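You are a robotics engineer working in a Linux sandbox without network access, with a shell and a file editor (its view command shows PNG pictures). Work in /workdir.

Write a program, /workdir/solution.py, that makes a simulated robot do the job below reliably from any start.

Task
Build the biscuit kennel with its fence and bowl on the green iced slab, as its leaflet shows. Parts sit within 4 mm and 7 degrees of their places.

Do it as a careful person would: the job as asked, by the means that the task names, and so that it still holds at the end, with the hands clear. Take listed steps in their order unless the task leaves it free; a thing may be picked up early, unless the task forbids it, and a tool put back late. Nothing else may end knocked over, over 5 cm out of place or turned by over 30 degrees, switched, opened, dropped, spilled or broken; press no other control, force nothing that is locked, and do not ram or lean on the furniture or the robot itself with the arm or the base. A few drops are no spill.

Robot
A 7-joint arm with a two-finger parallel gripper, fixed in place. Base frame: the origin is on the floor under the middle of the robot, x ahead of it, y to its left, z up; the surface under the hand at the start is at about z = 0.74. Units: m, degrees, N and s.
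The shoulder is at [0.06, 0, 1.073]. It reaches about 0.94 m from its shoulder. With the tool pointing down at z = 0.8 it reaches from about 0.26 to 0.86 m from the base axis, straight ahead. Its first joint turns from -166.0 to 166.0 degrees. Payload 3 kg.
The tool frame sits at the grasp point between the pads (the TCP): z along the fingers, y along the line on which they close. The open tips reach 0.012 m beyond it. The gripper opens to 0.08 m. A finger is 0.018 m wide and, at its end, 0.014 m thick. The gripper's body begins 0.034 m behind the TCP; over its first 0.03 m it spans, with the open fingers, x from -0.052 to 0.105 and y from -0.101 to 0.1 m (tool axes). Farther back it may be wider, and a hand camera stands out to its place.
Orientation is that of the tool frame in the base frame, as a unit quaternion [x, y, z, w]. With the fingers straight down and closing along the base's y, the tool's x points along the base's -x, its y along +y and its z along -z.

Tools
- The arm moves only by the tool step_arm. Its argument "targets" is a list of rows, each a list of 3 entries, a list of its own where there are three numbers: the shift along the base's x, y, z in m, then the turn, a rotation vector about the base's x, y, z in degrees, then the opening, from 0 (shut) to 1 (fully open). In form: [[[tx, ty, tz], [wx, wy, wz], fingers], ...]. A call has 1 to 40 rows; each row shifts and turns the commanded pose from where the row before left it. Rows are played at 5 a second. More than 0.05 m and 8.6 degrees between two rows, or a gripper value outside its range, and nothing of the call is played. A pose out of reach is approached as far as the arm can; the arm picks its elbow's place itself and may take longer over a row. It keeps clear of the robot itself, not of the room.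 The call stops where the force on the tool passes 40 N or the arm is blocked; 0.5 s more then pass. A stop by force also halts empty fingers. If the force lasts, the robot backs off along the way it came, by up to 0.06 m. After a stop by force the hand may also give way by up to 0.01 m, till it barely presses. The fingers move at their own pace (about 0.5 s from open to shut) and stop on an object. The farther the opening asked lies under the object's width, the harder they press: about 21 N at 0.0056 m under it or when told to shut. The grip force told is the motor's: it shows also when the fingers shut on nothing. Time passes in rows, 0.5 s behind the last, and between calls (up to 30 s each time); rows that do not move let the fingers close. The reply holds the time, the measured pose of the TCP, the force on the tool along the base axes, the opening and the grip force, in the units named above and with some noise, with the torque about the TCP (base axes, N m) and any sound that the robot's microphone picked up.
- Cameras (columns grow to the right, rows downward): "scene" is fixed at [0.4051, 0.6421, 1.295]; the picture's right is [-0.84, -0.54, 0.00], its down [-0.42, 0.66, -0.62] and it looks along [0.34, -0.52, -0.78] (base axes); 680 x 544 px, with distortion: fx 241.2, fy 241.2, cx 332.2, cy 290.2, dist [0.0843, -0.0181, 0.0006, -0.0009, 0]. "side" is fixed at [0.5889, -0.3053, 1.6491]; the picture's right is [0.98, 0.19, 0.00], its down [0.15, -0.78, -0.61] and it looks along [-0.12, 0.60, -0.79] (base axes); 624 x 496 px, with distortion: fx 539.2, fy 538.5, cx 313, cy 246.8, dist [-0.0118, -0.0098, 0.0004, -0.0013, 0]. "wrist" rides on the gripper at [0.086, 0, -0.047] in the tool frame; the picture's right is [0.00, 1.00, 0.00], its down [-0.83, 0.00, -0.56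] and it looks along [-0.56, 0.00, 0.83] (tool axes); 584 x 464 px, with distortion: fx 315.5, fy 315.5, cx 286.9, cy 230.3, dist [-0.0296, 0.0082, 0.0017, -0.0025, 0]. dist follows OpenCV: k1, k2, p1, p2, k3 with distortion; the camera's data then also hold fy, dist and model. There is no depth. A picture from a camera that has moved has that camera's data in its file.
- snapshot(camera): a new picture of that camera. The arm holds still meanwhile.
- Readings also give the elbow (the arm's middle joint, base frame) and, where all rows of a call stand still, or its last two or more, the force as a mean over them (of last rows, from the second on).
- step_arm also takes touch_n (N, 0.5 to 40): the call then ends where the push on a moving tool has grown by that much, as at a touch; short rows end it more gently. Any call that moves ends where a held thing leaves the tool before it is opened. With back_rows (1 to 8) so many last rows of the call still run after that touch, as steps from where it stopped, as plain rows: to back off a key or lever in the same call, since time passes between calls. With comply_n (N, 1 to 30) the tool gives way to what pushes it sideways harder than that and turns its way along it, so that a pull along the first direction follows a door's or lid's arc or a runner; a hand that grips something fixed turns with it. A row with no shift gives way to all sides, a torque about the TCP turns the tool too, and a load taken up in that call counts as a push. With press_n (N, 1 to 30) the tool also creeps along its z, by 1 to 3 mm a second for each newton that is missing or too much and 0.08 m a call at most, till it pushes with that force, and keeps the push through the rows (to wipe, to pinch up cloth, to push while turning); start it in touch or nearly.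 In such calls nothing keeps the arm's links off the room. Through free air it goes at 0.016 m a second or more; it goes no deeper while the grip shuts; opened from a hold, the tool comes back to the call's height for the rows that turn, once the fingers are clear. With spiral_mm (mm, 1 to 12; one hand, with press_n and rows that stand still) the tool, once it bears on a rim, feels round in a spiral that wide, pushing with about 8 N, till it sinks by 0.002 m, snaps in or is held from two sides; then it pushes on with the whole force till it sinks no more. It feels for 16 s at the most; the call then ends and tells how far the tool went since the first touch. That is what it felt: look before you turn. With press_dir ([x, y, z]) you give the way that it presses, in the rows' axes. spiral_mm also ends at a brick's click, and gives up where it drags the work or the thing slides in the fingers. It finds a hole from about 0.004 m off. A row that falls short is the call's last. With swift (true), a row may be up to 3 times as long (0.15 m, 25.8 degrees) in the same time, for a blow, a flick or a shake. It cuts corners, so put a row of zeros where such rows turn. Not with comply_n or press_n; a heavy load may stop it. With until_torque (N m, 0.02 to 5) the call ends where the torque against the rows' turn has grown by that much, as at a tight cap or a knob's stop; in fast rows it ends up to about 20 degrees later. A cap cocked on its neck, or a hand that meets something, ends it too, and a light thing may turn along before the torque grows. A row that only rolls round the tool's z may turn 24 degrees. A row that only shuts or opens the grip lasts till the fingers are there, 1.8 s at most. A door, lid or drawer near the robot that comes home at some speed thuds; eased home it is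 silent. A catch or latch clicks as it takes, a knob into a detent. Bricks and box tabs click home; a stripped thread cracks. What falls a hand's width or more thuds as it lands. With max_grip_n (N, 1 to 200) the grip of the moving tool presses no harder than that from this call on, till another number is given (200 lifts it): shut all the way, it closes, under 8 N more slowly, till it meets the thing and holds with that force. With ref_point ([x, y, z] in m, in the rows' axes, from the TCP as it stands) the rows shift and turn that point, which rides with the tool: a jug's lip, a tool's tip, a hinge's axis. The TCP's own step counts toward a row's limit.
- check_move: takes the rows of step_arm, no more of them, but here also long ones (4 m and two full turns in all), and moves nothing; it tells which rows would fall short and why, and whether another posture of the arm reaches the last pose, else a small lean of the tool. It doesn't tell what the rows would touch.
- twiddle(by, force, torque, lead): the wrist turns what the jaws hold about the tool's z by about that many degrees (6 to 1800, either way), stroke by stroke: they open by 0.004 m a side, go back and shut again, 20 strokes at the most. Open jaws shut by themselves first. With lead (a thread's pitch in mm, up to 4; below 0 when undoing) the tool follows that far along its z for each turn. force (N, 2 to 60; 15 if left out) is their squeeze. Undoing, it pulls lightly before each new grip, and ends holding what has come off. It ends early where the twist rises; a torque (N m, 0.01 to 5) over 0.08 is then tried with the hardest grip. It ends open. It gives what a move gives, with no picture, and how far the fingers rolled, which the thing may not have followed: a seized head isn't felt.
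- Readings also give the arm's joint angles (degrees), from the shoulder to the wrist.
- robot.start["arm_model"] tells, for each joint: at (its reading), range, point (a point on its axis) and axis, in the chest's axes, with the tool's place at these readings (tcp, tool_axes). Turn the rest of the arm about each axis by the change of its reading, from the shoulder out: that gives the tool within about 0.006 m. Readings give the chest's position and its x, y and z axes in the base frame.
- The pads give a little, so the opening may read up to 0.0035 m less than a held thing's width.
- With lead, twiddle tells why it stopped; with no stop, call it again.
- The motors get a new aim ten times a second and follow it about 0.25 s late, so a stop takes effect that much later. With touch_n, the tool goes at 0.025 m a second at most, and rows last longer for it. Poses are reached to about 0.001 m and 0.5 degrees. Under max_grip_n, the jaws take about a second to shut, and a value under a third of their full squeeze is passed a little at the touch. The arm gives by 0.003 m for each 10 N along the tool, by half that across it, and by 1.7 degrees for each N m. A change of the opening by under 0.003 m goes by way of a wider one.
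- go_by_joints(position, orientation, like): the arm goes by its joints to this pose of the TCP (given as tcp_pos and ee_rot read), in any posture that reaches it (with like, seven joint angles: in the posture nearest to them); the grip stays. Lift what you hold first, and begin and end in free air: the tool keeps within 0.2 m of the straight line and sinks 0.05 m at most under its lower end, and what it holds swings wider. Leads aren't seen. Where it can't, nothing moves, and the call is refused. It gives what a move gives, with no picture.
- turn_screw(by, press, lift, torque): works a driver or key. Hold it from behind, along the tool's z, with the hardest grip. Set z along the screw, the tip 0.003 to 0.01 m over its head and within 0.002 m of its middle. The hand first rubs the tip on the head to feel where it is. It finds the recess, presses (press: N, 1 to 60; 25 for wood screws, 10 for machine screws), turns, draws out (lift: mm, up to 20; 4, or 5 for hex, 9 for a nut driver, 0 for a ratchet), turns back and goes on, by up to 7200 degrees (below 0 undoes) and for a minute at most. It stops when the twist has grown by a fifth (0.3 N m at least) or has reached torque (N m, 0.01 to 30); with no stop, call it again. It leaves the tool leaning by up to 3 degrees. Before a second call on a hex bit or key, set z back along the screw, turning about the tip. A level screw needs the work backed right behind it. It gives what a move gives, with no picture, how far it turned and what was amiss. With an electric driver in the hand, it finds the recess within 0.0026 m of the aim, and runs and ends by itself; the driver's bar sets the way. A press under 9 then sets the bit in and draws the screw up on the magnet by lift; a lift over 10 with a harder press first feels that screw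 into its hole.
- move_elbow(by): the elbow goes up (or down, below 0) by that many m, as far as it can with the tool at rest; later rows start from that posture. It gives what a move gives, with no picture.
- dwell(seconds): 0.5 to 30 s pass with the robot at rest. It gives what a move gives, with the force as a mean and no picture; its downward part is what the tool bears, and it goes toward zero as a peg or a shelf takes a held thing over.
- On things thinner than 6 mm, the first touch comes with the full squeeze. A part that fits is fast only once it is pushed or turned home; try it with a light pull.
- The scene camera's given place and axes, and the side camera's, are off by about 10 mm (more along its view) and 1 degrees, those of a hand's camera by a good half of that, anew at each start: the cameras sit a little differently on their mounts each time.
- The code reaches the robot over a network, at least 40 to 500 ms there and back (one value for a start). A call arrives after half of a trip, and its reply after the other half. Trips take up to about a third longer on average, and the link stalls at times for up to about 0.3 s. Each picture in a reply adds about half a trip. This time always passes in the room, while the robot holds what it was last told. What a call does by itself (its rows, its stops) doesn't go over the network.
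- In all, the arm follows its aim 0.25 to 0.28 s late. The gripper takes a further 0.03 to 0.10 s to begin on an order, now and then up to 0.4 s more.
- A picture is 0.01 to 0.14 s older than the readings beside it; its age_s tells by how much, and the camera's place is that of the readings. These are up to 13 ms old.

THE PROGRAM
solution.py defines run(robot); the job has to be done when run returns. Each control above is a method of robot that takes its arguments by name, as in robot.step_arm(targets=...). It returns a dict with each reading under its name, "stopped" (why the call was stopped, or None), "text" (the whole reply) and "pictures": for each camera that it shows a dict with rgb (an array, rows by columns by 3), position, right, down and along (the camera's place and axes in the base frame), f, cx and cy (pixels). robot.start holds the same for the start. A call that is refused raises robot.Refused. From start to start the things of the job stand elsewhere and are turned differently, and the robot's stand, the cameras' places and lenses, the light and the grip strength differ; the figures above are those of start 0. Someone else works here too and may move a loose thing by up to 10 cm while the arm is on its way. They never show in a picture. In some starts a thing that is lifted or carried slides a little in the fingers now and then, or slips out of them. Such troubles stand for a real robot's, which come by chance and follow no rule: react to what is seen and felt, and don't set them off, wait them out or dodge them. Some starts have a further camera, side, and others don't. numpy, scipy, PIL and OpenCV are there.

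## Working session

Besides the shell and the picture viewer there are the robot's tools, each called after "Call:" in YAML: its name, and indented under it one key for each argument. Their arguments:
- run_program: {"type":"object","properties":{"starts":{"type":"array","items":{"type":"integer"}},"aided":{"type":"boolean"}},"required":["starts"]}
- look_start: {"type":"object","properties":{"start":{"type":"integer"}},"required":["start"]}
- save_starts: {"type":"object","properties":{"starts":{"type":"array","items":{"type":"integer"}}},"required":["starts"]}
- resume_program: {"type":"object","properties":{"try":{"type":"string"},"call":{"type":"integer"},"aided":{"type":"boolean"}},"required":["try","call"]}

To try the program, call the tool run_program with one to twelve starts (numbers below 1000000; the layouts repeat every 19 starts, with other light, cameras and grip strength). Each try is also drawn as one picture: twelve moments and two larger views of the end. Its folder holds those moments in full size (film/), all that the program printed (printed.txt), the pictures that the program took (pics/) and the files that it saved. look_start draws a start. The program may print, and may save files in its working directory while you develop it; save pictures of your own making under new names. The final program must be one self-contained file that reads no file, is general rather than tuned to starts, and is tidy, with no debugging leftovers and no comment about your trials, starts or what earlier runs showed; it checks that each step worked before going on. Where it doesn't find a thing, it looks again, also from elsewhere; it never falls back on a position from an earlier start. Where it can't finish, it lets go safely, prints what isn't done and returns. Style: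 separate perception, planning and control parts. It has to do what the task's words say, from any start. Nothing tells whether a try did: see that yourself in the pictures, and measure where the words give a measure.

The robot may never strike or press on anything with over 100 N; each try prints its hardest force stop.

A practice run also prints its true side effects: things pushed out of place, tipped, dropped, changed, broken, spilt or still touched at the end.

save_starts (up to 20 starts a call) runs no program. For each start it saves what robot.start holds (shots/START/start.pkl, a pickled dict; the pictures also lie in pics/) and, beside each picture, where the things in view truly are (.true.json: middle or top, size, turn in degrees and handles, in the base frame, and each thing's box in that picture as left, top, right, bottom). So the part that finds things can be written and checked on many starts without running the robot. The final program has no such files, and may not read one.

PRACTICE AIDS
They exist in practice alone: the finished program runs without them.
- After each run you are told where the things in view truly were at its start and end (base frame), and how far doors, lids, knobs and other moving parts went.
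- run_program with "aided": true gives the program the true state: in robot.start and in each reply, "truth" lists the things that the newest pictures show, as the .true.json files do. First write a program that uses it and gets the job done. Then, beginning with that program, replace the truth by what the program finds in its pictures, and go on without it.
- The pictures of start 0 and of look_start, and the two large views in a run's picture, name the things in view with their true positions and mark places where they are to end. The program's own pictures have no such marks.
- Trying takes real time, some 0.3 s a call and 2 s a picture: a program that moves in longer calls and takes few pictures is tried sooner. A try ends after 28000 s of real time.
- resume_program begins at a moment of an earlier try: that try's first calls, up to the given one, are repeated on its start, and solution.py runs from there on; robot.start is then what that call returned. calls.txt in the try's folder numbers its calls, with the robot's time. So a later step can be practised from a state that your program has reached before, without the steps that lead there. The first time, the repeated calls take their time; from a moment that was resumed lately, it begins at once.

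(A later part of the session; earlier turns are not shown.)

Call:
run_program:
  starts: [267,268,269,270,271,272,273,274,275,276,278,281]
  aided: false

```text
start 267: the program ran to its end; ended at 814 s after 381 calls; force stops 0; side effects: none; picture: runs/027_start267/film.png
truly, at the start (base frame, m): closed biscuit gable middle [0.455, 0.556, 0.799], turned -45.0 degrees; biscuit doorway gable middle [0.402, 0.503, 0.799], turned -45.0 degrees; biscuit side wall middle [0.349, 0.45, 0.78], turned -45.0 degrees; biscuit side wall middle [0.296, 0.397, 0.78], turned -45.0 degrees; dark biscuit roof middle [0.776, 0.192, 0.761], turned -45.0 degrees; dark biscuit roof middle [0.851, 0.118, 0.761], turned -45.0 degrees; red striped ridge stick middle [0.737, 0.075, 0.763], turned 45.0 degrees; green striped fence post middle [0.583, 0.069, 0.774], turned -40.0 degrees; green striped fence post middle [0.417, 0.424, 0.774], turned 151.0 degrees; green striped fence post middle [0.491, 0.09, 0.765], turned -81.0 degrees; green striped fence post middle [0.453, 0.288, 0.774], turned 88.0 degrees; pink wafer rail middle [0.699, 0.037, 0.76], turned -45.0 degrees; pink wafer rail middle [0.66, -0.002, 0.76], turned -45.0 degrees; little carob bowl middle [0.406, 0.182, 0.75], turned 107.0 degrees; white baking board middle [0.564, 0.284, 0.751], turned -45.0 degrees; iced lawn slab middle [0.603, 0.323, 0.763], turned -45.0 degrees
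truly, at the end (base frame, m): closed biscuit gable middle [0.6, 0.39, 0.817], turned -45.0 degrees; biscuit doorway gable middle [0.543, 0.333, 0.817], turned -45.0 degrees; biscuit side wall middle [0.599, 0.333, 0.798], turned -135.0 degrees; biscuit side wall middle [0.543, 0.39, 0.798], turned -135.0 degrees; dark biscuit roof middle [0.546, 0.387, 0.857], turned -45.0 degrees; dark biscuit roof middle [0.596, 0.336, 0.857], turned -45.0 degrees; red striped ridge stick middle [0.572, 0.362, 0.873], turned -45.0 degrees; green striped fence post middle [0.634, 0.196, 0.792], turned 5.0 degrees; green striped fence post middle [0.724, 0.286, 0.792], turned 57.0 degrees; green striped fence post middle [0.668, 0.23, 0.792], turned -22.0 degrees; green striped fence post middle [0.577, 0.253, 0.792], turned 163.0 degrees; pink wafer rail middle [0.696, 0.257, 0.805], turned 45.0 degrees; pink wafer rail middle [0.606, 0.225, 0.805], turned 135.0 degrees; little carob bowl middle [0.66, 0.29, 0.776], turned 17.0 degrees; iced lawn slab middle [0.603, 0.323, 0.763], turned -45.0 degrees; white baking board middle [0.564, 0.284, 0.751], turned -45.0 degrees
The kennel, its bowl and its fence are built.

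start 268: the program ran to its end; ended at 915 s after 391 calls; force stops 0; side effects: none; picture: runs/027_start268/film.png
truly, at the start (base frame, m): closed biscuit gable middle [0.454, 0.698, 0.799], turned -45.0 degrees; biscuit doorway gable middle [0.401, 0.645, 0.799], turned -45.0 degrees; biscuit side wall middle [0.348, 0.592, 0.78], turned -45.0 degrees; biscuit side wall middle [0.295, 0.539, 0.78], turned -45.0 degrees; dark biscuit roof middle [0.776, 0.334, 0.761], turned -45.0 degrees; dark biscuit roof middle [0.87, 0.22, 0.761], turned 91.0 degrees; red striped ridge stick middle [0.737, 0.217, 0.763], turned 45.0 degrees; green striped fence post middle [0.43, 0.313, 0.765], turned -135.0 degrees; green striped fence post middle [0.179, 0.555, 0.765], turned 140.0 degrees; green striped fence post middle [0.643, 0.246, 0.774], turned -176.0 degrees; green striped fence post middle [0.295, 0.501, 0.774], turned 127.0 degrees; pink wafer rail middle [0.699, 0.178, 0.76], turned -45.0 degrees; pink wafer rail middle [0.66, 0.14, 0.76], turned -45.0 degrees; little carob bowl middle [0.503, 0.267, 0.758], turned 7.0 degrees
truly, at the end (base frame, m): closed biscuit gable middle [0.6, 0.531, 0.817], turned -45.0 degrees; biscuit doorway gable middle [0.543, 0.475, 0.817], turned -45.0 degrees; biscuit side wall middle [0.6, 0.474, 0.798], turned -135.0 degrees; biscuit side wall middle [0.543, 0.531, 0.798], turned -135.0 degrees; dark biscuit roof middle [0.545, 0.528, 0.857], turned -45.0 degrees; dark biscuit roof middle [0.596, 0.477, 0.857], turned 135.0 degrees; red striped ridge stick middle [0.57, 0.502, 0.873], turned -44.0 degrees; green striped fence post middle [0.634, 0.338, 0.792], turned -120.0 degrees; green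 striped fence post middle [0.724, 0.428, 0.792], turned 95.0 degrees; green striped fence post middle [0.578, 0.395, 0.792], turned -145.0 degrees; green striped fence post middle [0.669, 0.371, 0.792], turned 134.0 degrees; pink wafer rail middle [0.696, 0.399, 0.805], turned 45.0 degrees; pink wafer rail middle [0.607, 0.365, 0.805], turned 135.0 degrees; little carob bowl middle [0.661, 0.432, 0.776], turned 37.0 degrees; iced lawn slab middle [0.603, 0.465, 0.763], turned -45.0 degrees; white baking board middle [0.564, 0.426, 0.751], turned -45.0 degrees
The kennel, its bowl and its fence are built.

start 269: the program ran to its end; ended at 907 s after 380 calls; force stops 0; side effects: none; picture: runs/027_start269/film.png
truly, at the start (base frame, m): closed biscuit gable middle [0.455, 0.556, 0.799], turned -45.0 degrees; biscuit doorway gable middle [0.402, 0.503, 0.799], turned -45.0 degrees; biscuit side wall middle [0.349, 0.45, 0.78], turned -45.0 degrees; biscuit side wall middle [0.296, 0.397, 0.78], turned -45.0 degrees; dark biscuit roof middle [0.776, 0.192, 0.761], turned -45.0 degrees; dark biscuit roof middle [0.841, 0.093, 0.761], turned 145.0 degrees; red striped ridge stick middle [0.737, 0.075, 0.763], turned 45.0 degrees; green striped fence post middle [0.507, 0.472, 0.774], turned 48.0 degrees; green striped fence post middle [0.439, 0.155, 0.765], turned 159.0 degrees; green striped fence post middle [0.459, 0.121, 0.765], turned -119.0 degrees; green striped fence post middle [0.337, 0.286, 0.774], turned 161.0 degrees; pink wafer rail middle [0.699, 0.037, 0.76], turned -45.0 degrees; pink wafer rail middle [0.66, -0.002, 0.76], turned -45.0 degrees; little carob bowl middle [0.573, 0.084, 0.758], turned -98.0 degrees
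truly, at the end (base frame, m): closed biscuit gable middle [0.6, 0.39, 0.817], turned -45.0 degrees; biscuit doorway gable middle [0.543, 0.333, 0.817], turned -45.0 degrees; biscuit side wall middle [0.599, 0.333, 0.798], turned -135.0 degrees; biscuit side wall middle [0.543, 0.39, 0.798], turned -135.0 degrees; dark biscuit roof middle [0.545, 0.387, 0.857], turned -45.0 degrees; dark biscuit roof middle [0.596, 0.335, 0.857], turned 135.0 degrees; red striped ridge stick middle [0.571, 0.361, 0.873], turned 135.0 degrees; green striped fence post middle [0.668, 0.23, 0.792], turned 176.0 degrees; green striped fence post middle [0.577, 0.252, 0.792], turned 145.0 degrees; green striped fence post middle [0.633, 0.196, 0.792], turned -166.0 degrees; green striped fence post middle [0.724, 0.286, 0.792], turned 116.0 degrees; pink wafer rail middle [0.696, 0.258, 0.805], turned 45.0 degrees; pink wafer rail middle [0.605, 0.225, 0.805], turned 135.0 degrees; little carob bowl middle [0.661, 0.29, 0.776], turned -53.0 degrees; iced lawn slab middle [0.603, 0.323, 0.763], turned -45.0 degrees; white baking board middle [0.564, 0.284, 0.751], turned -45.0 degrees
The kennel, its bowl and its fence are built.

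start 270: the program ran to its end; ended at 748 s after 368 calls; force stops 0; side effects: none; picture: runs/027_start270/film.png
truly, at the start (base frame, m): closed biscuit gable middle [0.525, 0.627, 0.799], turned -45.0 degrees; biscuit doorway gable middle [0.472, 0.574, 0.799], turned -45.0 degrees; biscuit side wall middle [0.419, 0.521, 0.78], turned -45.0 degrees; biscuit side wall middle [0.366, 0.468, 0.78], turned -45.0 degrees; dark biscuit roof middle [0.847, 0.263, 0.761], turned -45.0 degrees; dark biscuit roof middle [0.921, 0.189, 0.761], turned -45.0 degrees; red striped ridge stick middle [0.808, 0.146, 0.763], turned 45.0 degrees; green striped fence post middle [0.582, 0.196, 0.774], turned 165.0 degrees; green striped fence post middle [0.634, 0.24, 0.774], turned -134.0 degrees; green striped fence post middle [0.503, 0.612, 0.774], turned -103.0 degrees; green striped fence post middle [0.791, 0.288, 0.774], turned -156.0 degrees; pink wafer rail middle [0.769, 0.107, 0.76], turned -45.0 degrees; pink wafer rail middle [0.73, 0.069, 0.76], turned -45.0 degrees; little carob bowl middle [0.665, 0.15, 0.758], turned 84.0 degrees; white baking board middle [0.635, 0.355, 0.751], turned -45.0 degrees; iced lawn slab middle [0.674, 0.394, 0.763], turned -45.0 degrees
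truly, at the end (base frame, m): closed biscuit gable middle [0.671, 0.461, 0.817], turned -45.0 degrees; biscuit doorway gable middle [0.614, 0.404, 0.817], turned -45.0 degrees; biscuit side wall middle [0.67, 0.404, 0.798], turned -135.0 degrees; biscuit side wall middle [0.615, 0.461, 0.798], turned -135.0 degrees; dark biscuit roof middle [0.617, 0.458, 0.857], turned 135.0 degrees; dark biscuit roof middle [0.668, 0.407, 0.857], turned -45.0 degrees; red striped ridge stick middle [0.643, 0.433, 0.873], turned 136.0 degrees; green striped fence post middle [0.739, 0.3, 0.792], turned -150.0 degrees; green striped fence post middle [0.648, 0.323, 0.792], turned -82.0 degrees; green striped fence post middle [0.795, 0.357, 0.792], turned -162.0 degrees; green striped fence post middle [0.705, 0.266, 0.792], turned -51.0 degrees; pink wafer rail middle [0.767, 0.328, 0.805], turned 45.0 degrees; pink wafer rail middle [0.677, 0.294, 0.805], turned 135.0 degrees; little carob bowl middle [0.732, 0.361, 0.776], turned 129.0 degrees; iced lawn slab middle [0.674, 0.394, 0.763], turned -45.0 degrees; white baking board middle [0.635, 0.355, 0.751], turned -45.0 degrees
The kennel, its bowl and its fence are built.

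start 271: the program ran to its end; ended at 884 s after 419 calls; force stops 0; side effects: none; picture: runs/027_start271/film.png
truly, at the start (base frame, m): closed biscuit gable middle [0.525, 0.627, 0.799], turned -45.0 degrees; biscuit doorway gable middle [0.472, 0.574, 0.799], turned -45.0 degrees; biscuit side wall middle [0.419, 0.521, 0.78], turned -45.0 degrees; biscuit side wall middle [0.366, 0.468, 0.78], turned -45.0 degrees; dark biscuit roof middle [0.847, 0.263, 0.761], turned -45.0 degrees; dark biscuit roof middle [0.921, 0.189, 0.761], turned -45.0 degrees; red striped ridge stick middle [0.808, 0.146, 0.763], turned 45.0 degrees; green striped fence post middle [0.398, 0.384, 0.774], turned 140.0 degrees; green striped fence post middle [0.654, 0.209, 0.774], turned -162.0 degrees; green striped fence post middle [0.539, 0.342, 0.774], turned -112.0 degrees; green striped fence post middle [0.662, 0.113, 0.774], turned 24.0 degrees; pink wafer rail middle [0.769, 0.108, 0.76], turned -45.0 degrees; pink wafer rail middle [0.73, 0.069, 0.76], turned -45.0 degrees; little carob bowl middle [0.469, 0.304, 0.758], turned 169.0 degrees
truly, at the end (base frame, m): closed biscuit gable middle [0.67, 0.461, 0.817], turned -45.0 degrees; biscuit doorway gable middle [0.614, 0.405, 0.817], turned -45.0 degrees; biscuit side wall middle [0.67, 0.405, 0.798], turned -135.0 degrees; biscuit side wall middle [0.614, 0.462, 0.798], turned -135.0 degrees; dark biscuit roof middle [0.617, 0.458, 0.857], turned 135.0 degrees; dark biscuit roof middle [0.667, 0.407, 0.857], turned -45.0 degrees; red striped ridge stick middle [0.643, 0.434, 0.873], turned -45.0 degrees; green striped fence post middle [0.795, 0.357, 0.792], turned 35.0 degrees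; green striped fence post middle [0.705, 0.267, 0.792], turned -133.0 degrees; green striped fence post middle [0.648, 0.324, 0.792], turned -67.0 degrees; green striped fence post middle [0.739, 0.301, 0.792], turned 83.0 degrees; pink wafer rail middle [0.767, 0.329, 0.805], turned 46.0 degrees; pink wafer rail middle [0.678, 0.295, 0.805], turned 135.0 degrees; little carob bowl middle [0.731, 0.362, 0.776], turned 139.0 degrees; iced lawn slab middle [0.674, 0.394, 0.763], turned -45.0 degrees; white baking board middle [0.635, 0.355, 0.751], turned -45.0 degrees
Setback: the roof is not where it was.
The kennel, its bowl and its fence are built.

start 272: the program ran to its end; ended at 766 s after 385 calls; force stops 0; side effects: none; picture: runs/027_start272/film.png
truly, at the start (base frame, m): closed biscuit gable middle [0.348, 0.663, 0.799], turned -45.0 degrees; biscuit doorway gable middle [0.295, 0.61, 0.799], turned -45.0 degrees; biscuit side wall middle [0.242, 0.557, 0.78], turned -45.0 degrees; biscuit side wall middle [0.189, 0.504, 0.78], turned -45.0 degrees; dark biscuit roof middle [0.67, 0.299, 0.761], turned -45.0 degrees; dark biscuit roof middle [0.737, 0.125, 0.761], turned -45.0 degrees; red striped ridge stick middle [0.631, 0.182, 0.763], turned 45.0 degrees; green striped fence post middle [0.339, 0.312, 0.774], turned -45.0 degrees; green striped fence post middle [0.279, 0.353, 0.774], turned -69.0 degrees; green striped fence post middle [0.467, 0.195, 0.774], turned 143.0 degrees; green striped fence post middle [0.467, 0.258, 0.774], turned -32.0 degrees; pink wafer rail middle [0.592, 0.143, 0.76], turned -45.0 degrees; pink wafer rail middle [0.554, 0.104, 0.76], turned -45.0 degrees; little carob bowl middle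 [0.665, 0.051, 0.758], turned 120.0 degrees; white baking board middle [0.458, 0.391, 0.751], turned -45.0 degrees; iced lawn slab middle [0.497, 0.429, 0.763], turned -45.0 degrees
truly, at the end (base frame, m): closed biscuit gable middle [0.494, 0.497, 0.817], turned -45.0 degrees; biscuit doorway gable middle [0.437, 0.44, 0.817], turned -45.0 degrees; biscuit side wall middle [0.494, 0.44, 0.798], turned -135.0 degrees; biscuit side wall middle [0.437, 0.496, 0.798], turned -135.0 degrees; dark biscuit roof middle [0.44, 0.493, 0.857], turned -45.0 degrees; dark biscuit roof middle [0.491, 0.443, 0.857], turned -45.0 degrees; red striped ridge stick middle [0.466, 0.469, 0.873], turned 135.0 degrees; green striped fence post middle [0.561, 0.336, 0.792], turned -31.0 degrees; green striped fence post middle [0.619, 0.393, 0.792], turned -129.0 degrees; green striped fence post middle [0.528, 0.303, 0.792], turned 174.0 degrees; green striped fence post middle [0.471, 0.359, 0.792], turned -25.0 degrees; pink wafer rail middle [0.589, 0.364, 0.805], turned 45.0 degrees; pink wafer rail middle [0.5, 0.33, 0.805], turned 135.0 degrees; little carob bowl middle [0.554, 0.397, 0.776], turned -134.0 degrees; iced lawn slab middle [0.497, 0.43, 0.763], turned -45.0 degrees; white baking board middle [0.458, 0.391, 0.751], turned -45.0 degrees
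The kennel, its bowl and its fence are built.

start 273: the program ran to its end; ended at 982 s after 462 calls; force stops 0; side effects: none; picture: runs/027_start273/film.png
truly, at the start (base frame, m): closed biscuit gable middle [0.525, 0.556, 0.799], turned -45.0 degrees; biscuit doorway gable middle [0.472, 0.503, 0.799], turned -45.0 degrees; biscuit side wall middle [0.419, 0.45, 0.78], turned -45.0 degrees; biscuit side wall middle [0.366, 0.397, 0.78], turned -45.0 degrees; dark biscuit roof middle [0.847, 0.192, 0.761], turned -45.0 degrees; dark biscuit roof middle [0.946, 0.042, 0.761], turned -40.0 degrees; red striped ridge stick middle [0.808, 0.075, 0.763], turned 45.0 degrees; green striped fence post middle [0.416, 0.279, 0.774], turned 70.0 degrees; green striped fence post middle [0.342, 0.473, 0.774], turned 167.0 degrees; green striped fence post middle [0.433, 0.322, 0.774], turned -38.0 degrees; green striped fence post middle [0.359, 0.359, 0.774], turned -68.0 degrees; pink wafer rail middle [0.769, 0.037, 0.76], turned -45.0 degrees; pink wafer rail middle [0.73, -0.002, 0.76], turned -45.0 degrees; little carob bowl middle [0.478, 0.193, 0.755], turned 29.0 degrees
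truly, at the end (base frame, m): closed biscuit gable middle [0.671, 0.39, 0.817], turned -44.0 degrees; biscuit doorway gable middle [0.614, 0.334, 0.817], turned -44.0 degrees; biscuit side wall middle [0.672, 0.334, 0.798], turned -135.0 degrees; biscuit side wall middle [0.614, 0.39, 0.798], turned -135.0 degrees; dark biscuit roof middle [0.618, 0.388, 0.857], turned -45.0 degrees; dark biscuit roof middle [0.668, 0.337, 0.857], turned -45.0 degrees; red striped ridge stick middle [0.643, 0.362, 0.873], turned -45.0 degrees; green striped fence post middle [0.706, 0.197, 0.792], turned 84.0 degrees; green striped fence post middle [0.796, 0.286, 0.792], turned 47.0 degrees; green striped fence post middle [0.649, 0.252, 0.792], turned 126.0 degrees; green striped fence post middle [0.739, 0.23, 0.792], turned -54.0 degrees; pink wafer rail middle [0.768, 0.257, 0.805], turned 45.0 degrees; pink wafer rail middle [0.678, 0.224, 0.805], turned 135.0 degrees; little carob bowl middle [0.732, 0.291, 0.776], turned -38.0 degrees; iced lawn slab middle [0.674, 0.323, 0.763], turned -45.0 degrees; white baking board middle [0.635, 0.284, 0.751], turned -45.0 degrees
The kennel, its bowl and its fence are built.

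start 274: the program ran to its end; ended at 921 s after 419 calls; force stops 0; side effects: none; picture: runs/027_start274/film.png
truly, at the start (base frame, m): closed biscuit gable middle [0.384, 0.627, 0.799], turned -45.0 degrees; biscuit doorway gable middle [0.331, 0.574, 0.799], turned -45.0 degrees; biscuit side wall middle [0.278, 0.521, 0.78], turned -45.0 degrees; biscuit side wall middle [0.225, 0.468, 0.78], turned -45.0 degrees; dark biscuit roof middle [0.706, 0.263, 0.761], turned -45.0 degrees; dark biscuit roof middle [0.78, 0.189, 0.761], turned -45.0 degrees; red striped ridge stick middle [0.666, 0.146, 0.763], turned 45.0 degrees; green striped fence post middle [0.323, 0.441, 0.774], turned -153.0 degrees; green striped fence post middle [0.19, 0.443, 0.774], turned -102.0 degrees; green striped fence post middle [0.322, 0.299, 0.774], turned 24.0 degrees; green striped fence post middle [0.287, 0.403, 0.774], turned -43.0 degrees; pink wafer rail middle [0.628, 0.107, 0.76], turned -45.0 degrees; pink wafer rail middle [0.589, 0.069, 0.76], turned -45.0 degrees; little carob bowl middle [0.424, 0.268, 0.759], turned -5.0 degrees; white baking board middle [0.494, 0.355, 0.751], turned -45.0 degrees; iced lawn slab middle [0.532, 0.394, 0.763], turned -45.0 degrees
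truly, at the end (base frame, m): closed biscuit gable middle [0.529, 0.461, 0.817], turned -45.0 degrees; biscuit doorway gable middle [0.473, 0.405, 0.817], turned -45.0 degrees; biscuit side wall middle [0.529, 0.405, 0.798], turned -135.0 degrees; biscuit side wall middle [0.472, 0.461, 0.798], turned -135.0 degrees; dark biscuit roof middle [0.475, 0.458, 0.857], turned -45.0 degrees; dark biscuit roof middle [0.527, 0.408, 0.857], turned -45.0 degrees; red striped ridge stick middle [0.501, 0.433, 0.873], turned 135.0 degrees; green striped fence post middle [0.564, 0.268, 0.792], turned -113.0 degrees; green striped fence post middle [0.654, 0.357, 0.792], turned -177.0 degrees; green striped fence post middle [0.507, 0.324, 0.792], turned -7.0 degrees; green striped fence post middle [0.598, 0.302, 0.792], turned -29.0 degrees; pink wafer rail middle [0.626, 0.33, 0.805], turned 45.0 degrees; pink wafer rail middle [0.536, 0.297, 0.805], turned 135.0 degrees; little carob bowl middle [0.591, 0.362, 0.776], turned 26.0 degrees; iced lawn slab middle [0.533, 0.394, 0.763], turned -45.0 degrees; white baking board middle [0.494, 0.355, 0.751], turned -45.0 degrees
The kennel, its bowl and its fence are built.

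start 275: the program ran to its end; ended at 834 s after 395 calls; force stops 0; side effects: none; picture: runs/027_start275/film.png
truly, at the start (base frame, m): closed biscuit gable middle [0.49, 0.521, 0.799], turned -45.0 degrees; biscuit doorway gable middle [0.437, 0.468, 0.799], turned -45.0 degrees; biscuit side wall middle [0.384, 0.415, 0.78], turned -45.0 degrees; biscuit side wall middle [0.331, 0.362, 0.78], turned -45.0 degrees; dark biscuit roof middle [0.812, 0.157, 0.761], turned -45.0 degrees; dark biscuit roof middle [0.88, 0.057, 0.761], turned -48.0 degrees; red striped ridge stick middle [0.772, 0.04, 0.763], turned 45.0 degrees; green striped fence post middle [0.528, 0.173, 0.774], turned -174.0 degrees; green striped fence post middle [0.305, 0.313, 0.774], turned -160.0 degrees; green striped fence post middle [0.415, 0.342, 0.774], turned -111.0 degrees; green striped fence post middle [0.588, 0.115, 0.774], turned 116.0 degrees; pink wafer rail middle [0.734, 0.001, 0.76], turned -45.0 degrees; pink wafer rail middle [0.695, -0.037, 0.76], turned -45.0 degrees; little carob bowl middle [0.841, -0.047, 0.758], turned -148.0 degrees; white baking board middle [0.6, 0.249, 0.751], turned -45.0 degrees; iced lawn slab middle [0.639, 0.288, 0.763], turned -45.0 degrees
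truly, at the end (base frame, m): closed biscuit gable middle [0.635, 0.354, 0.817], turned -45.0 degrees; biscuit doorway gable middle [0.578, 0.298, 0.817], turned -45.0 degrees; biscuit side wall middle [0.634, 0.298, 0.798], turned -135.0 degrees; biscuit side wall middle [0.578, 0.354, 0.798], turned -135.0 degrees; dark biscuit roof middle [0.581, 0.352, 0.857], turned -45.0 degrees; dark biscuit roof middle [0.633, 0.302, 0.857], turned -45.0 degrees; red striped ridge stick middle [0.605, 0.325, 0.873], turned 135.0 degrees; green striped fence post middle [0.613, 0.217, 0.792], turned -179.0 degrees; green striped fence post middle [0.76, 0.251, 0.792], turned 140.0 degrees; green striped fence post middle [0.703, 0.195, 0.792], turned -66.0 degrees; green striped fence post middle [0.669, 0.161, 0.792], turned 160.0 degrees; pink wafer rail middle [0.731, 0.223, 0.805], turned 45.0 degrees; pink wafer rail middle [0.641, 0.189, 0.805], turned 135.0 degrees; little carob bowl middle [0.697, 0.254, 0.776], turned -27.0 degrees; iced lawn slab middle [0.638, 0.288, 0.763], turned -45.0 degrees; white baking board middle [0.599, 0.249, 0.751], turned -45.0 degrees
The kennel, its bowl and its fence are built.

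start 276: the program ran to its end; ended at 793 s after 403 calls; force stops 0; side effects: none; picture: runs/027_start276/film.png
truly, at the start (base frame, m): closed biscuit gable middle [0.49, 0.733, 0.799], turned -45.0 degrees; biscuit doorway gable middle [0.437, 0.68, 0.799], turned -45.0 degrees; biscuit side wall middle [0.384, 0.627, 0.78], turned -45.0 degrees; biscuit side wall middle [0.331, 0.574, 0.78], turned -45.0 degrees; dark biscuit roof middle [0.812, 0.369, 0.761], turned -45.0 degrees; dark biscuit roof middle [0.881, 0.237, 0.761], turned 31.0 degrees; red striped ridge stick middle [0.772, 0.252, 0.763], turned 45.0 degrees; green striped fence post middle [0.267, 0.546, 0.765], turned -21.0 degrees; green striped fence post middle [0.405, 0.389, 0.765], turned 6.0 degrees; green striped fence post middle [0.475, 0.376, 0.774], turned 66.0 degrees; green striped fence post middle [0.621, 0.263, 0.774], turned 25.0 degrees; pink wafer rail middle [0.734, 0.214, 0.76], turned -45.0 degrees; pink wafer rail middle [0.695, 0.175, 0.76], turned -45.0 degrees; little carob bowl middle [0.554, 0.28, 0.758], turned -102.0 degrees
truly, at the end (base frame, m): closed biscuit gable middle [0.634, 0.567, 0.817], turned -45.0 degrees; biscuit doorway gable middle [0.578, 0.51, 0.817], turned -45.0 degrees; biscuit side wall middle [0.634, 0.51, 0.798], turned -135.0 degrees; biscuit side wall middle [0.578, 0.567, 0.798], turned -135.0 degrees; dark biscuit roof middle [0.581, 0.565, 0.857], turned -45.0 degrees; dark biscuit roof middle [0.631, 0.513, 0.857], turned -45.0 degrees; red striped ridge stick middle [0.607, 0.54, 0.873], turned 135.0 degrees; green striped fence post middle [0.759, 0.463, 0.792], turned -96.0 degrees; green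 striped fence post middle [0.702, 0.406, 0.792], turned 22.0 degrees; green striped fence post middle [0.612, 0.43, 0.792], turned 65.0 degrees; green striped fence post middle [0.668, 0.373, 0.792], turned 55.0 degrees; pink wafer rail middle [0.73, 0.434, 0.805], turned 45.0 degrees; pink wafer rail middle [0.64, 0.403, 0.805], turned 135.0 degrees; little carob bowl middle [0.695, 0.468, 0.776], turned -117.0 degrees; iced lawn slab middle [0.638, 0.5, 0.763], turned -45.0 degrees; white baking board middle [0.599, 0.461, 0.751], turned -45.0 degrees
Setback: stopped in row 23: the held thing left the tool; the commanded pose is now the measured one.
The kennel, its bowl and its fence are built.

start 278: the program ran to its end; ended at 775 s after 380 calls; force stops 0; side effects: none; picture: runs/027_start278/film.png
truly, at the start (base frame, m): closed biscuit gable middle [0.49, 0.663, 0.799], turned -45.0 degrees; biscuit doorway gable middle [0.437, 0.61, 0.799], turned -45.0 degrees; biscuit side wall middle [0.384, 0.557, 0.78], turned -45.0 degrees; biscuit side wall middle [0.331, 0.504, 0.78], turned -45.0 degrees; dark biscuit roof middle [0.812, 0.299, 0.761], turned -45.0 degrees; dark biscuit roof middle [0.887, 0.202, 0.761], turned -54.0 degrees; red striped ridge stick middle [0.772, 0.182, 0.763], turned 45.0 degrees; green striped fence post middle [0.559, 0.312, 0.774], turned -52.0 degrees; green striped fence post middle [0.38, 0.522, 0.774], turned 163.0 degrees; green striped fence post middle [0.68, 0.039, 0.765], turned 163.0 degrees; green striped fence post middle [0.503, 0.243, 0.765], turned -169.0 degrees; pink wafer rail middle [0.734, 0.143, 0.76], turned -45.0 degrees; pink wafer rail middle [0.695, 0.104, 0.76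], turned -45.0 degrees; little carob bowl middle [0.58, 0.181, 0.758], turned 10.0 degrees
truly, at the end (base frame, m): closed biscuit gable middle [0.635, 0.497, 0.817], turned -45.0 degrees; biscuit doorway gable middle [0.579, 0.44, 0.817], turned -45.0 degrees; biscuit side wall middle [0.635, 0.441, 0.798], turned -135.0 degrees; biscuit side wall middle [0.579, 0.497, 0.798], turned -135.0 degrees; dark biscuit roof middle [0.581, 0.494, 0.857], turned -45.0 degrees; dark biscuit roof middle [0.631, 0.442, 0.857], turned -45.0 degrees; red striped ridge stick middle [0.607, 0.469, 0.873], turned -46.0 degrees; green striped fence post middle [0.613, 0.358, 0.792], turned -29.0 degrees; green striped fence post middle [0.761, 0.393, 0.792], turned 81.0 degrees; green striped fence post middle [0.704, 0.336, 0.792], turned -137.0 degrees; green striped fence post middle [0.67, 0.303, 0.792], turned -139.0 degrees; pink wafer rail middle [0.732, 0.365, 0.805], turned 45.0 degrees; pink wafer rail middle [0.642, 0.33, 0.805], turned 135.0 degrees; little carob bowl middle [0.696, 0.397, 0.776], turned 69.0 degrees; iced lawn slab middle [0.639, 0.43, 0.763], turned -45.0 degrees; white baking board middle [0.599, 0.391, 0.751], turned -45.0 degrees
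The kennel, its bowl and its fence are built.

start 281: the program ran to its end; ended at 773 s after 399 calls; force stops 0; side effects: none; picture: runs/027_start281/film.png
truly, at the start (base frame, m): closed biscuit gable middle [0.384, 0.627, 0.799], turned -45.0 degrees; biscuit doorway gable middle [0.331, 0.574, 0.799], turned -45.0 degrees; biscuit side wall middle [0.278, 0.521, 0.78], turned -45.0 degrees; biscuit side wall middle [0.225, 0.468, 0.78], turned -45.0 degrees; dark biscuit roof middle [0.706, 0.263, 0.761], turned -45.0 degrees; dark biscuit roof middle [0.796, 0.1, 0.761], turned 136.0 degrees; red striped ridge stick middle [0.666, 0.146, 0.763], turned 45.0 degrees; green striped fence post middle [0.185, 0.417, 0.765], turned 13.0 degrees; green striped fence post middle [0.508, 0.074, 0.765], turned 8.0 degrees; green striped fence post middle [0.45, 0.289, 0.774], turned -127.0 degrees; green striped fence post middle [0.223, 0.518, 0.774], turned 156.0 degrees; pink wafer rail middle [0.628, 0.107, 0.76], turned -45.0 degrees; pink wafer rail middle [0.589, 0.069, 0.76], turned -45.0 degrees; little carob bowl middle [0.547, 0.166, 0.758], turned 128.0 degrees
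truly, at the end (base frame, m): closed biscuit gable middle [0.529, 0.461, 0.817], turned -45.0 degrees; biscuit doorway gable middle [0.472, 0.405, 0.817], turned -45.0 degrees; biscuit side wall middle [0.53, 0.405, 0.798], turned -135.0 degrees; biscuit side wall middle [0.473, 0.462, 0.798], turned -135.0 degrees; dark biscuit roof middle [0.475, 0.458, 0.857], turned -45.0 degrees; dark biscuit roof middle [0.526, 0.408, 0.857], turned 135.0 degrees; red striped ridge stick middle [0.501, 0.434, 0.873], turned 135.0 degrees; green striped fence post middle [0.597, 0.301, 0.792], turned 12.0 degrees; green striped fence post middle [0.563, 0.266, 0.792], turned 52.0 degrees; green striped fence post middle [0.507, 0.324, 0.792], turned -127.0 degrees; green striped fence post middle [0.654, 0.358, 0.792], turned 81.0 degrees; pink wafer rail middle [0.626, 0.33, 0.805], turned 45.0 degrees; pink wafer rail middle [0.535, 0.296, 0.805], turned 135.0 degrees; little carob bowl middle [0.591, 0.362, 0.776], turned -179.0 degrees; iced lawn slab middle [0.532, 0.394, 0.763], turned -45.0 degrees; white baking board middle [0.494, 0.355, 0.751], turned -45.0 degrees
The kennel, its bowl and its fence are built.
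```

```bash
cd /workdir/dev && cmp ../solution.py clean_027.py && echo same; cat chk.py; python chk.py <<'EOF'
267 603 323 -45 600 390 543 333 599 333 543 390 546 387 596 336 572 362 634 196 724 286 668 230 577 253 696 257 606 225 660 290
268 603 465 -45 600 531 543 475 600 474 543 531 545 528 596 477 570 502 634 338 724 428 578 395 669 371 696 399 607 365 661 432
269 603 323 -45 600 390 543 333 599 333 543 390 545 387 596 335 571 361 668 230 577 252 633 196 724 286 696 258 605 225 661 290
270 674 394 -45 671 461 614 404 670 404 615 461 617 458 668 407 643 433 739 300 648 323 795 357 705 266 767 328 677 294 732 361
271 674 394 -45 670 461 614 405 670 405 614 462 617 458 667 407 643 434 795 357 705 267 648 324 739 301 767 329 678 295 731 362
272 497 430 -45 494 497 437 440 494 440 437 496 440 493 491 443 466 469 561 336 619 393 528 303 471 359 589 364 500 330 554 397
273 674 323 -45 671 390 614 334 672 334 614 390 618 388 668 337 643 362 706 197 796 286 649 252 739 230 768 257 678 224 732 291
274 533 394 -45 529 461 473 405 529 405 472 461 475 458 527 408 501 433 564 268 654 357 507 324 598 302 626 330 536 297 591 362
275 638 288 -45 635 354 578 298 634 298 578 354 581 352 633 302 605 325 613 217 760 251 703 195 669 161 731 223 641 189 697 254
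276 638 500 -45 634 567 578 510 634 510 578 567 581 565 631 513 607 540 759 463 702 406 612 430 668 373 730 434 640 403 695 468
278 639 430 -45 635 497 579 440 635 441 579 497 581 494 631 442 607 469 613 358 761 393 704 336 670 303 732 365 642 330 696 397
281 532 394 -45 529 461 472 405 530 405 473 462 475 458 526 408 501 434 597 301 563 266 507 324 654 358 626 330 535 296 591 362
EOF
```

```text
same
import sys,numpy as np
# line: start slabx slaby slabyaw | 14 x,y pairs (mm)
REL=dict(g1=[(-50,45)],g2=[(-50,-35)],w=[(-10,5),(-90,5)],r=[(-50-35.2,5),(-50+35.2,5)],s=[(-50,5)],p=[(32,-68),(112,-68),(112,-20),(112,60)],rl=[(112,20),(72,-68)],b=[(64,18)])
order='g1 g2 w w r r s p p p p rl rl b'.split()
for l in sys.stdin:
    v=list(map(float,l.split()))
    if not v: continue
    P=np.reshape(v[4:],(-1,2))-v[1:3]; best=None
    for yaw in v[3]+np.linspace(-.5,.5,11):
        a=np.radians(yaw); Q=P@np.array([[np.cos(a),-np.sin(a)],[np.sin(a),np.cos(a)]])
        d=np.array([np.linalg.norm(np.array(REL[k])-q,axis=1).min() for k,q in zip(order,Q)])
        if best is None or d[7:11].sum()<best[7:11].sum(): best=d
    print(int(v[0]),'max %.1f'%best.max(),order[best.argmax()],best.round(1))
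267 max 1.1 rl [0.5 0.7 0.8 0.3 0.4 1.  0.8 0.4 0.6 0.5 0.8 0.8 1.1 1. ]
268 max 2.2 s [1.3 0.6 1.7 1.2 1.5 2.  2.2 0.3 0.7 0.8 1.2 1.  1.5 0.5]
269 max 2.0 r [0.4 0.8 0.8 0.4 1.5 2.  1.1 0.6 0.5 0.8 0.5 0.4 1.1 0.3]
270 max 1.4 r [0.4 0.8 0.8 1.  0.5 1.4 0.7 0.5 0.5 0.5 0.7 0.6 1.1 0.3]
271 max 1.3 rl [0.6 0.3 0.6 0.7 0.4 1.  1.3 0.6 0.4 0.8 0.5 0.3 1.3 1.1]
272 max 1.5 rl [0.5 0.7 0.8 1.3 1.  1.4 0.8 1.  0.4 0.4 0.5 1.5 1.1 1. ]
273 max 1.7 r [0.8 0.6 1.6 0.3 1.7 1.  1.  1.3 0.7 0.3 0.4 1.3 0.8 0.3]
274 max 2.0 rl [0.6 0.3 0.6 1.1 1.4 0.9 0.3 1.3 0.6 0.8 1.5 1.2 2.  0.6]
275 max 2.2 s [1.3 0.6 0.8 1.2 0.4 1.9 2.2 0.5 0.4 0.3 0.3 0.3 0.2 1.8]
276 max 2.0 rl [1.1 1.1 0.8 0.8 1.1 1.1 1.  0.9 0.3 0.5 0.5 0.8 2.  1.2]
278 max 2.3 r [0.6 0.7 0.6 0.3 1.4 2.3 0.3 1.4 0.4 0.6 0.4 0.3 1.1 1. ]
281 max 1.6 w [0.7 0.5 1.6 1.5 0.4 1.  1.5 0.3 0.8 0.8 0.6 1.  1.  1.1]
```

```bash
cd /workdir; ls; d=$(ls -d */027_start276 2>/dev/null | head -1); echo $d; ls $d; cat $d/printed.txt | head -60; echo ------; d=$(ls -d */027_start271 | head -1); cat $d/printed.txt | head -60; cat dev/pics.py
```

```text
dev
pics
runs
shots
solution.py
start0
runs/027_start276
calls.txt
film
film.png
pics
printed.txt
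solution.py
Setback: stopped in row 23: the held thing left the tool; the commanded pose is now the measured one.
The kennel, its bowl and its fence are built.
------
Setback: the roof is not where it was.
The kennel, its bowl and its fence are built.
import sys,cv2,numpy as np,glob
d=sys.argv[1]; ims=[]
snaps=[int(l.split()[0]) for l in open(f'/workdir/runs/{d}/calls.txt') if 'snapshot' in l]
files=sorted(glob.glob(f'/workdir/runs/{d}/pics/*_wrist.png'),key=lambda f:int(f.split('/')[-1].split('_')[0]))[1:]; print(len(snaps),len(files)); F=dict(zip(snaps,files))
for n in sys.argv[3:]:
    im=cv2.imread(F[int(n)])
    if sys.argv[2]=='c': im=cv2.resize(im[170:464,140:440],None,fx=1.3,fy=1.3,interpolation=cv2.INTER_CUBIC)
    elif sys.argv[2]=='m': im=cv2.resize(im[60:464,170:410],None,fx=1.6,fy=1.6,interpolation=cv2.INTER_CUBIC)
    else: im=cv2.resize(im,None,fx=.67,fy=.67,interpolation=cv2.INTER_AREA)
    cv2.putText(im,n,(5,20),0,.7,(0,255,255),2); ims.append(im)
while len(ims)%4: ims.append(ims[0]*0)
cv2.imwrite('/workdir/dev/a.png',np.vstack([np.hstack(ims[i:i+4]) for i in range(0,len(ims),4)]))
```

```bash
cd /workdir; grep -n -i -B8 -A14 "left the tool" runs/027_start276/calls.txt | cut -c1-200 | head -60; head -5 runs/027_start276/calls.txt | cut -c1-200; wc -l runs/027_start276/calls.txt
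```

```text
1 4.3 s step_arm
2 4.4 s snapshot
3 7.9 s step_arm
4 8.0 s snapshot
5 11.9 s step_arm
403 runs/027_start276/calls.txt
```

View /workdir/runs/027_start276/film.png

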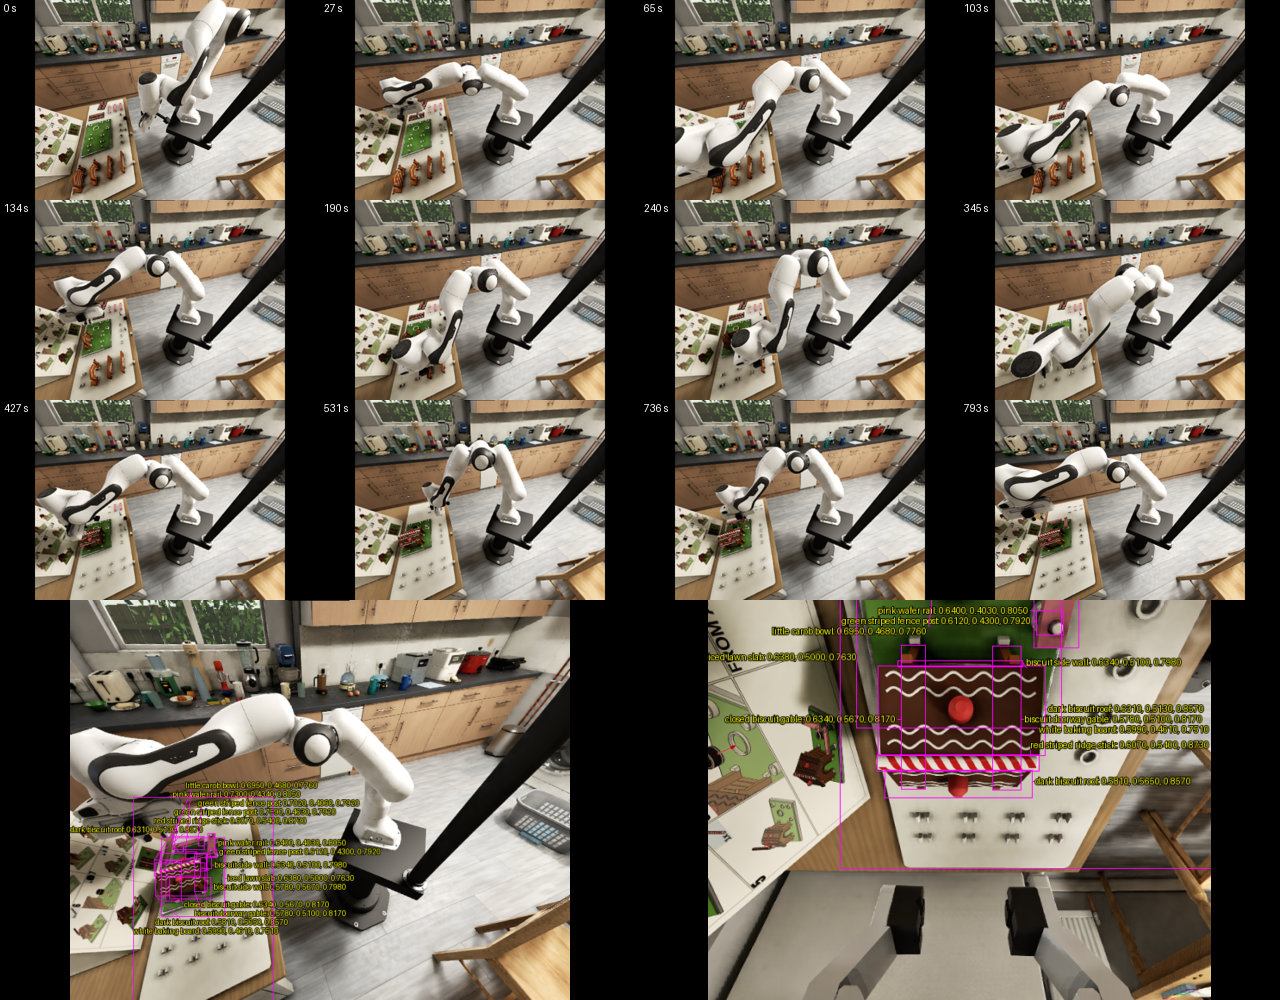

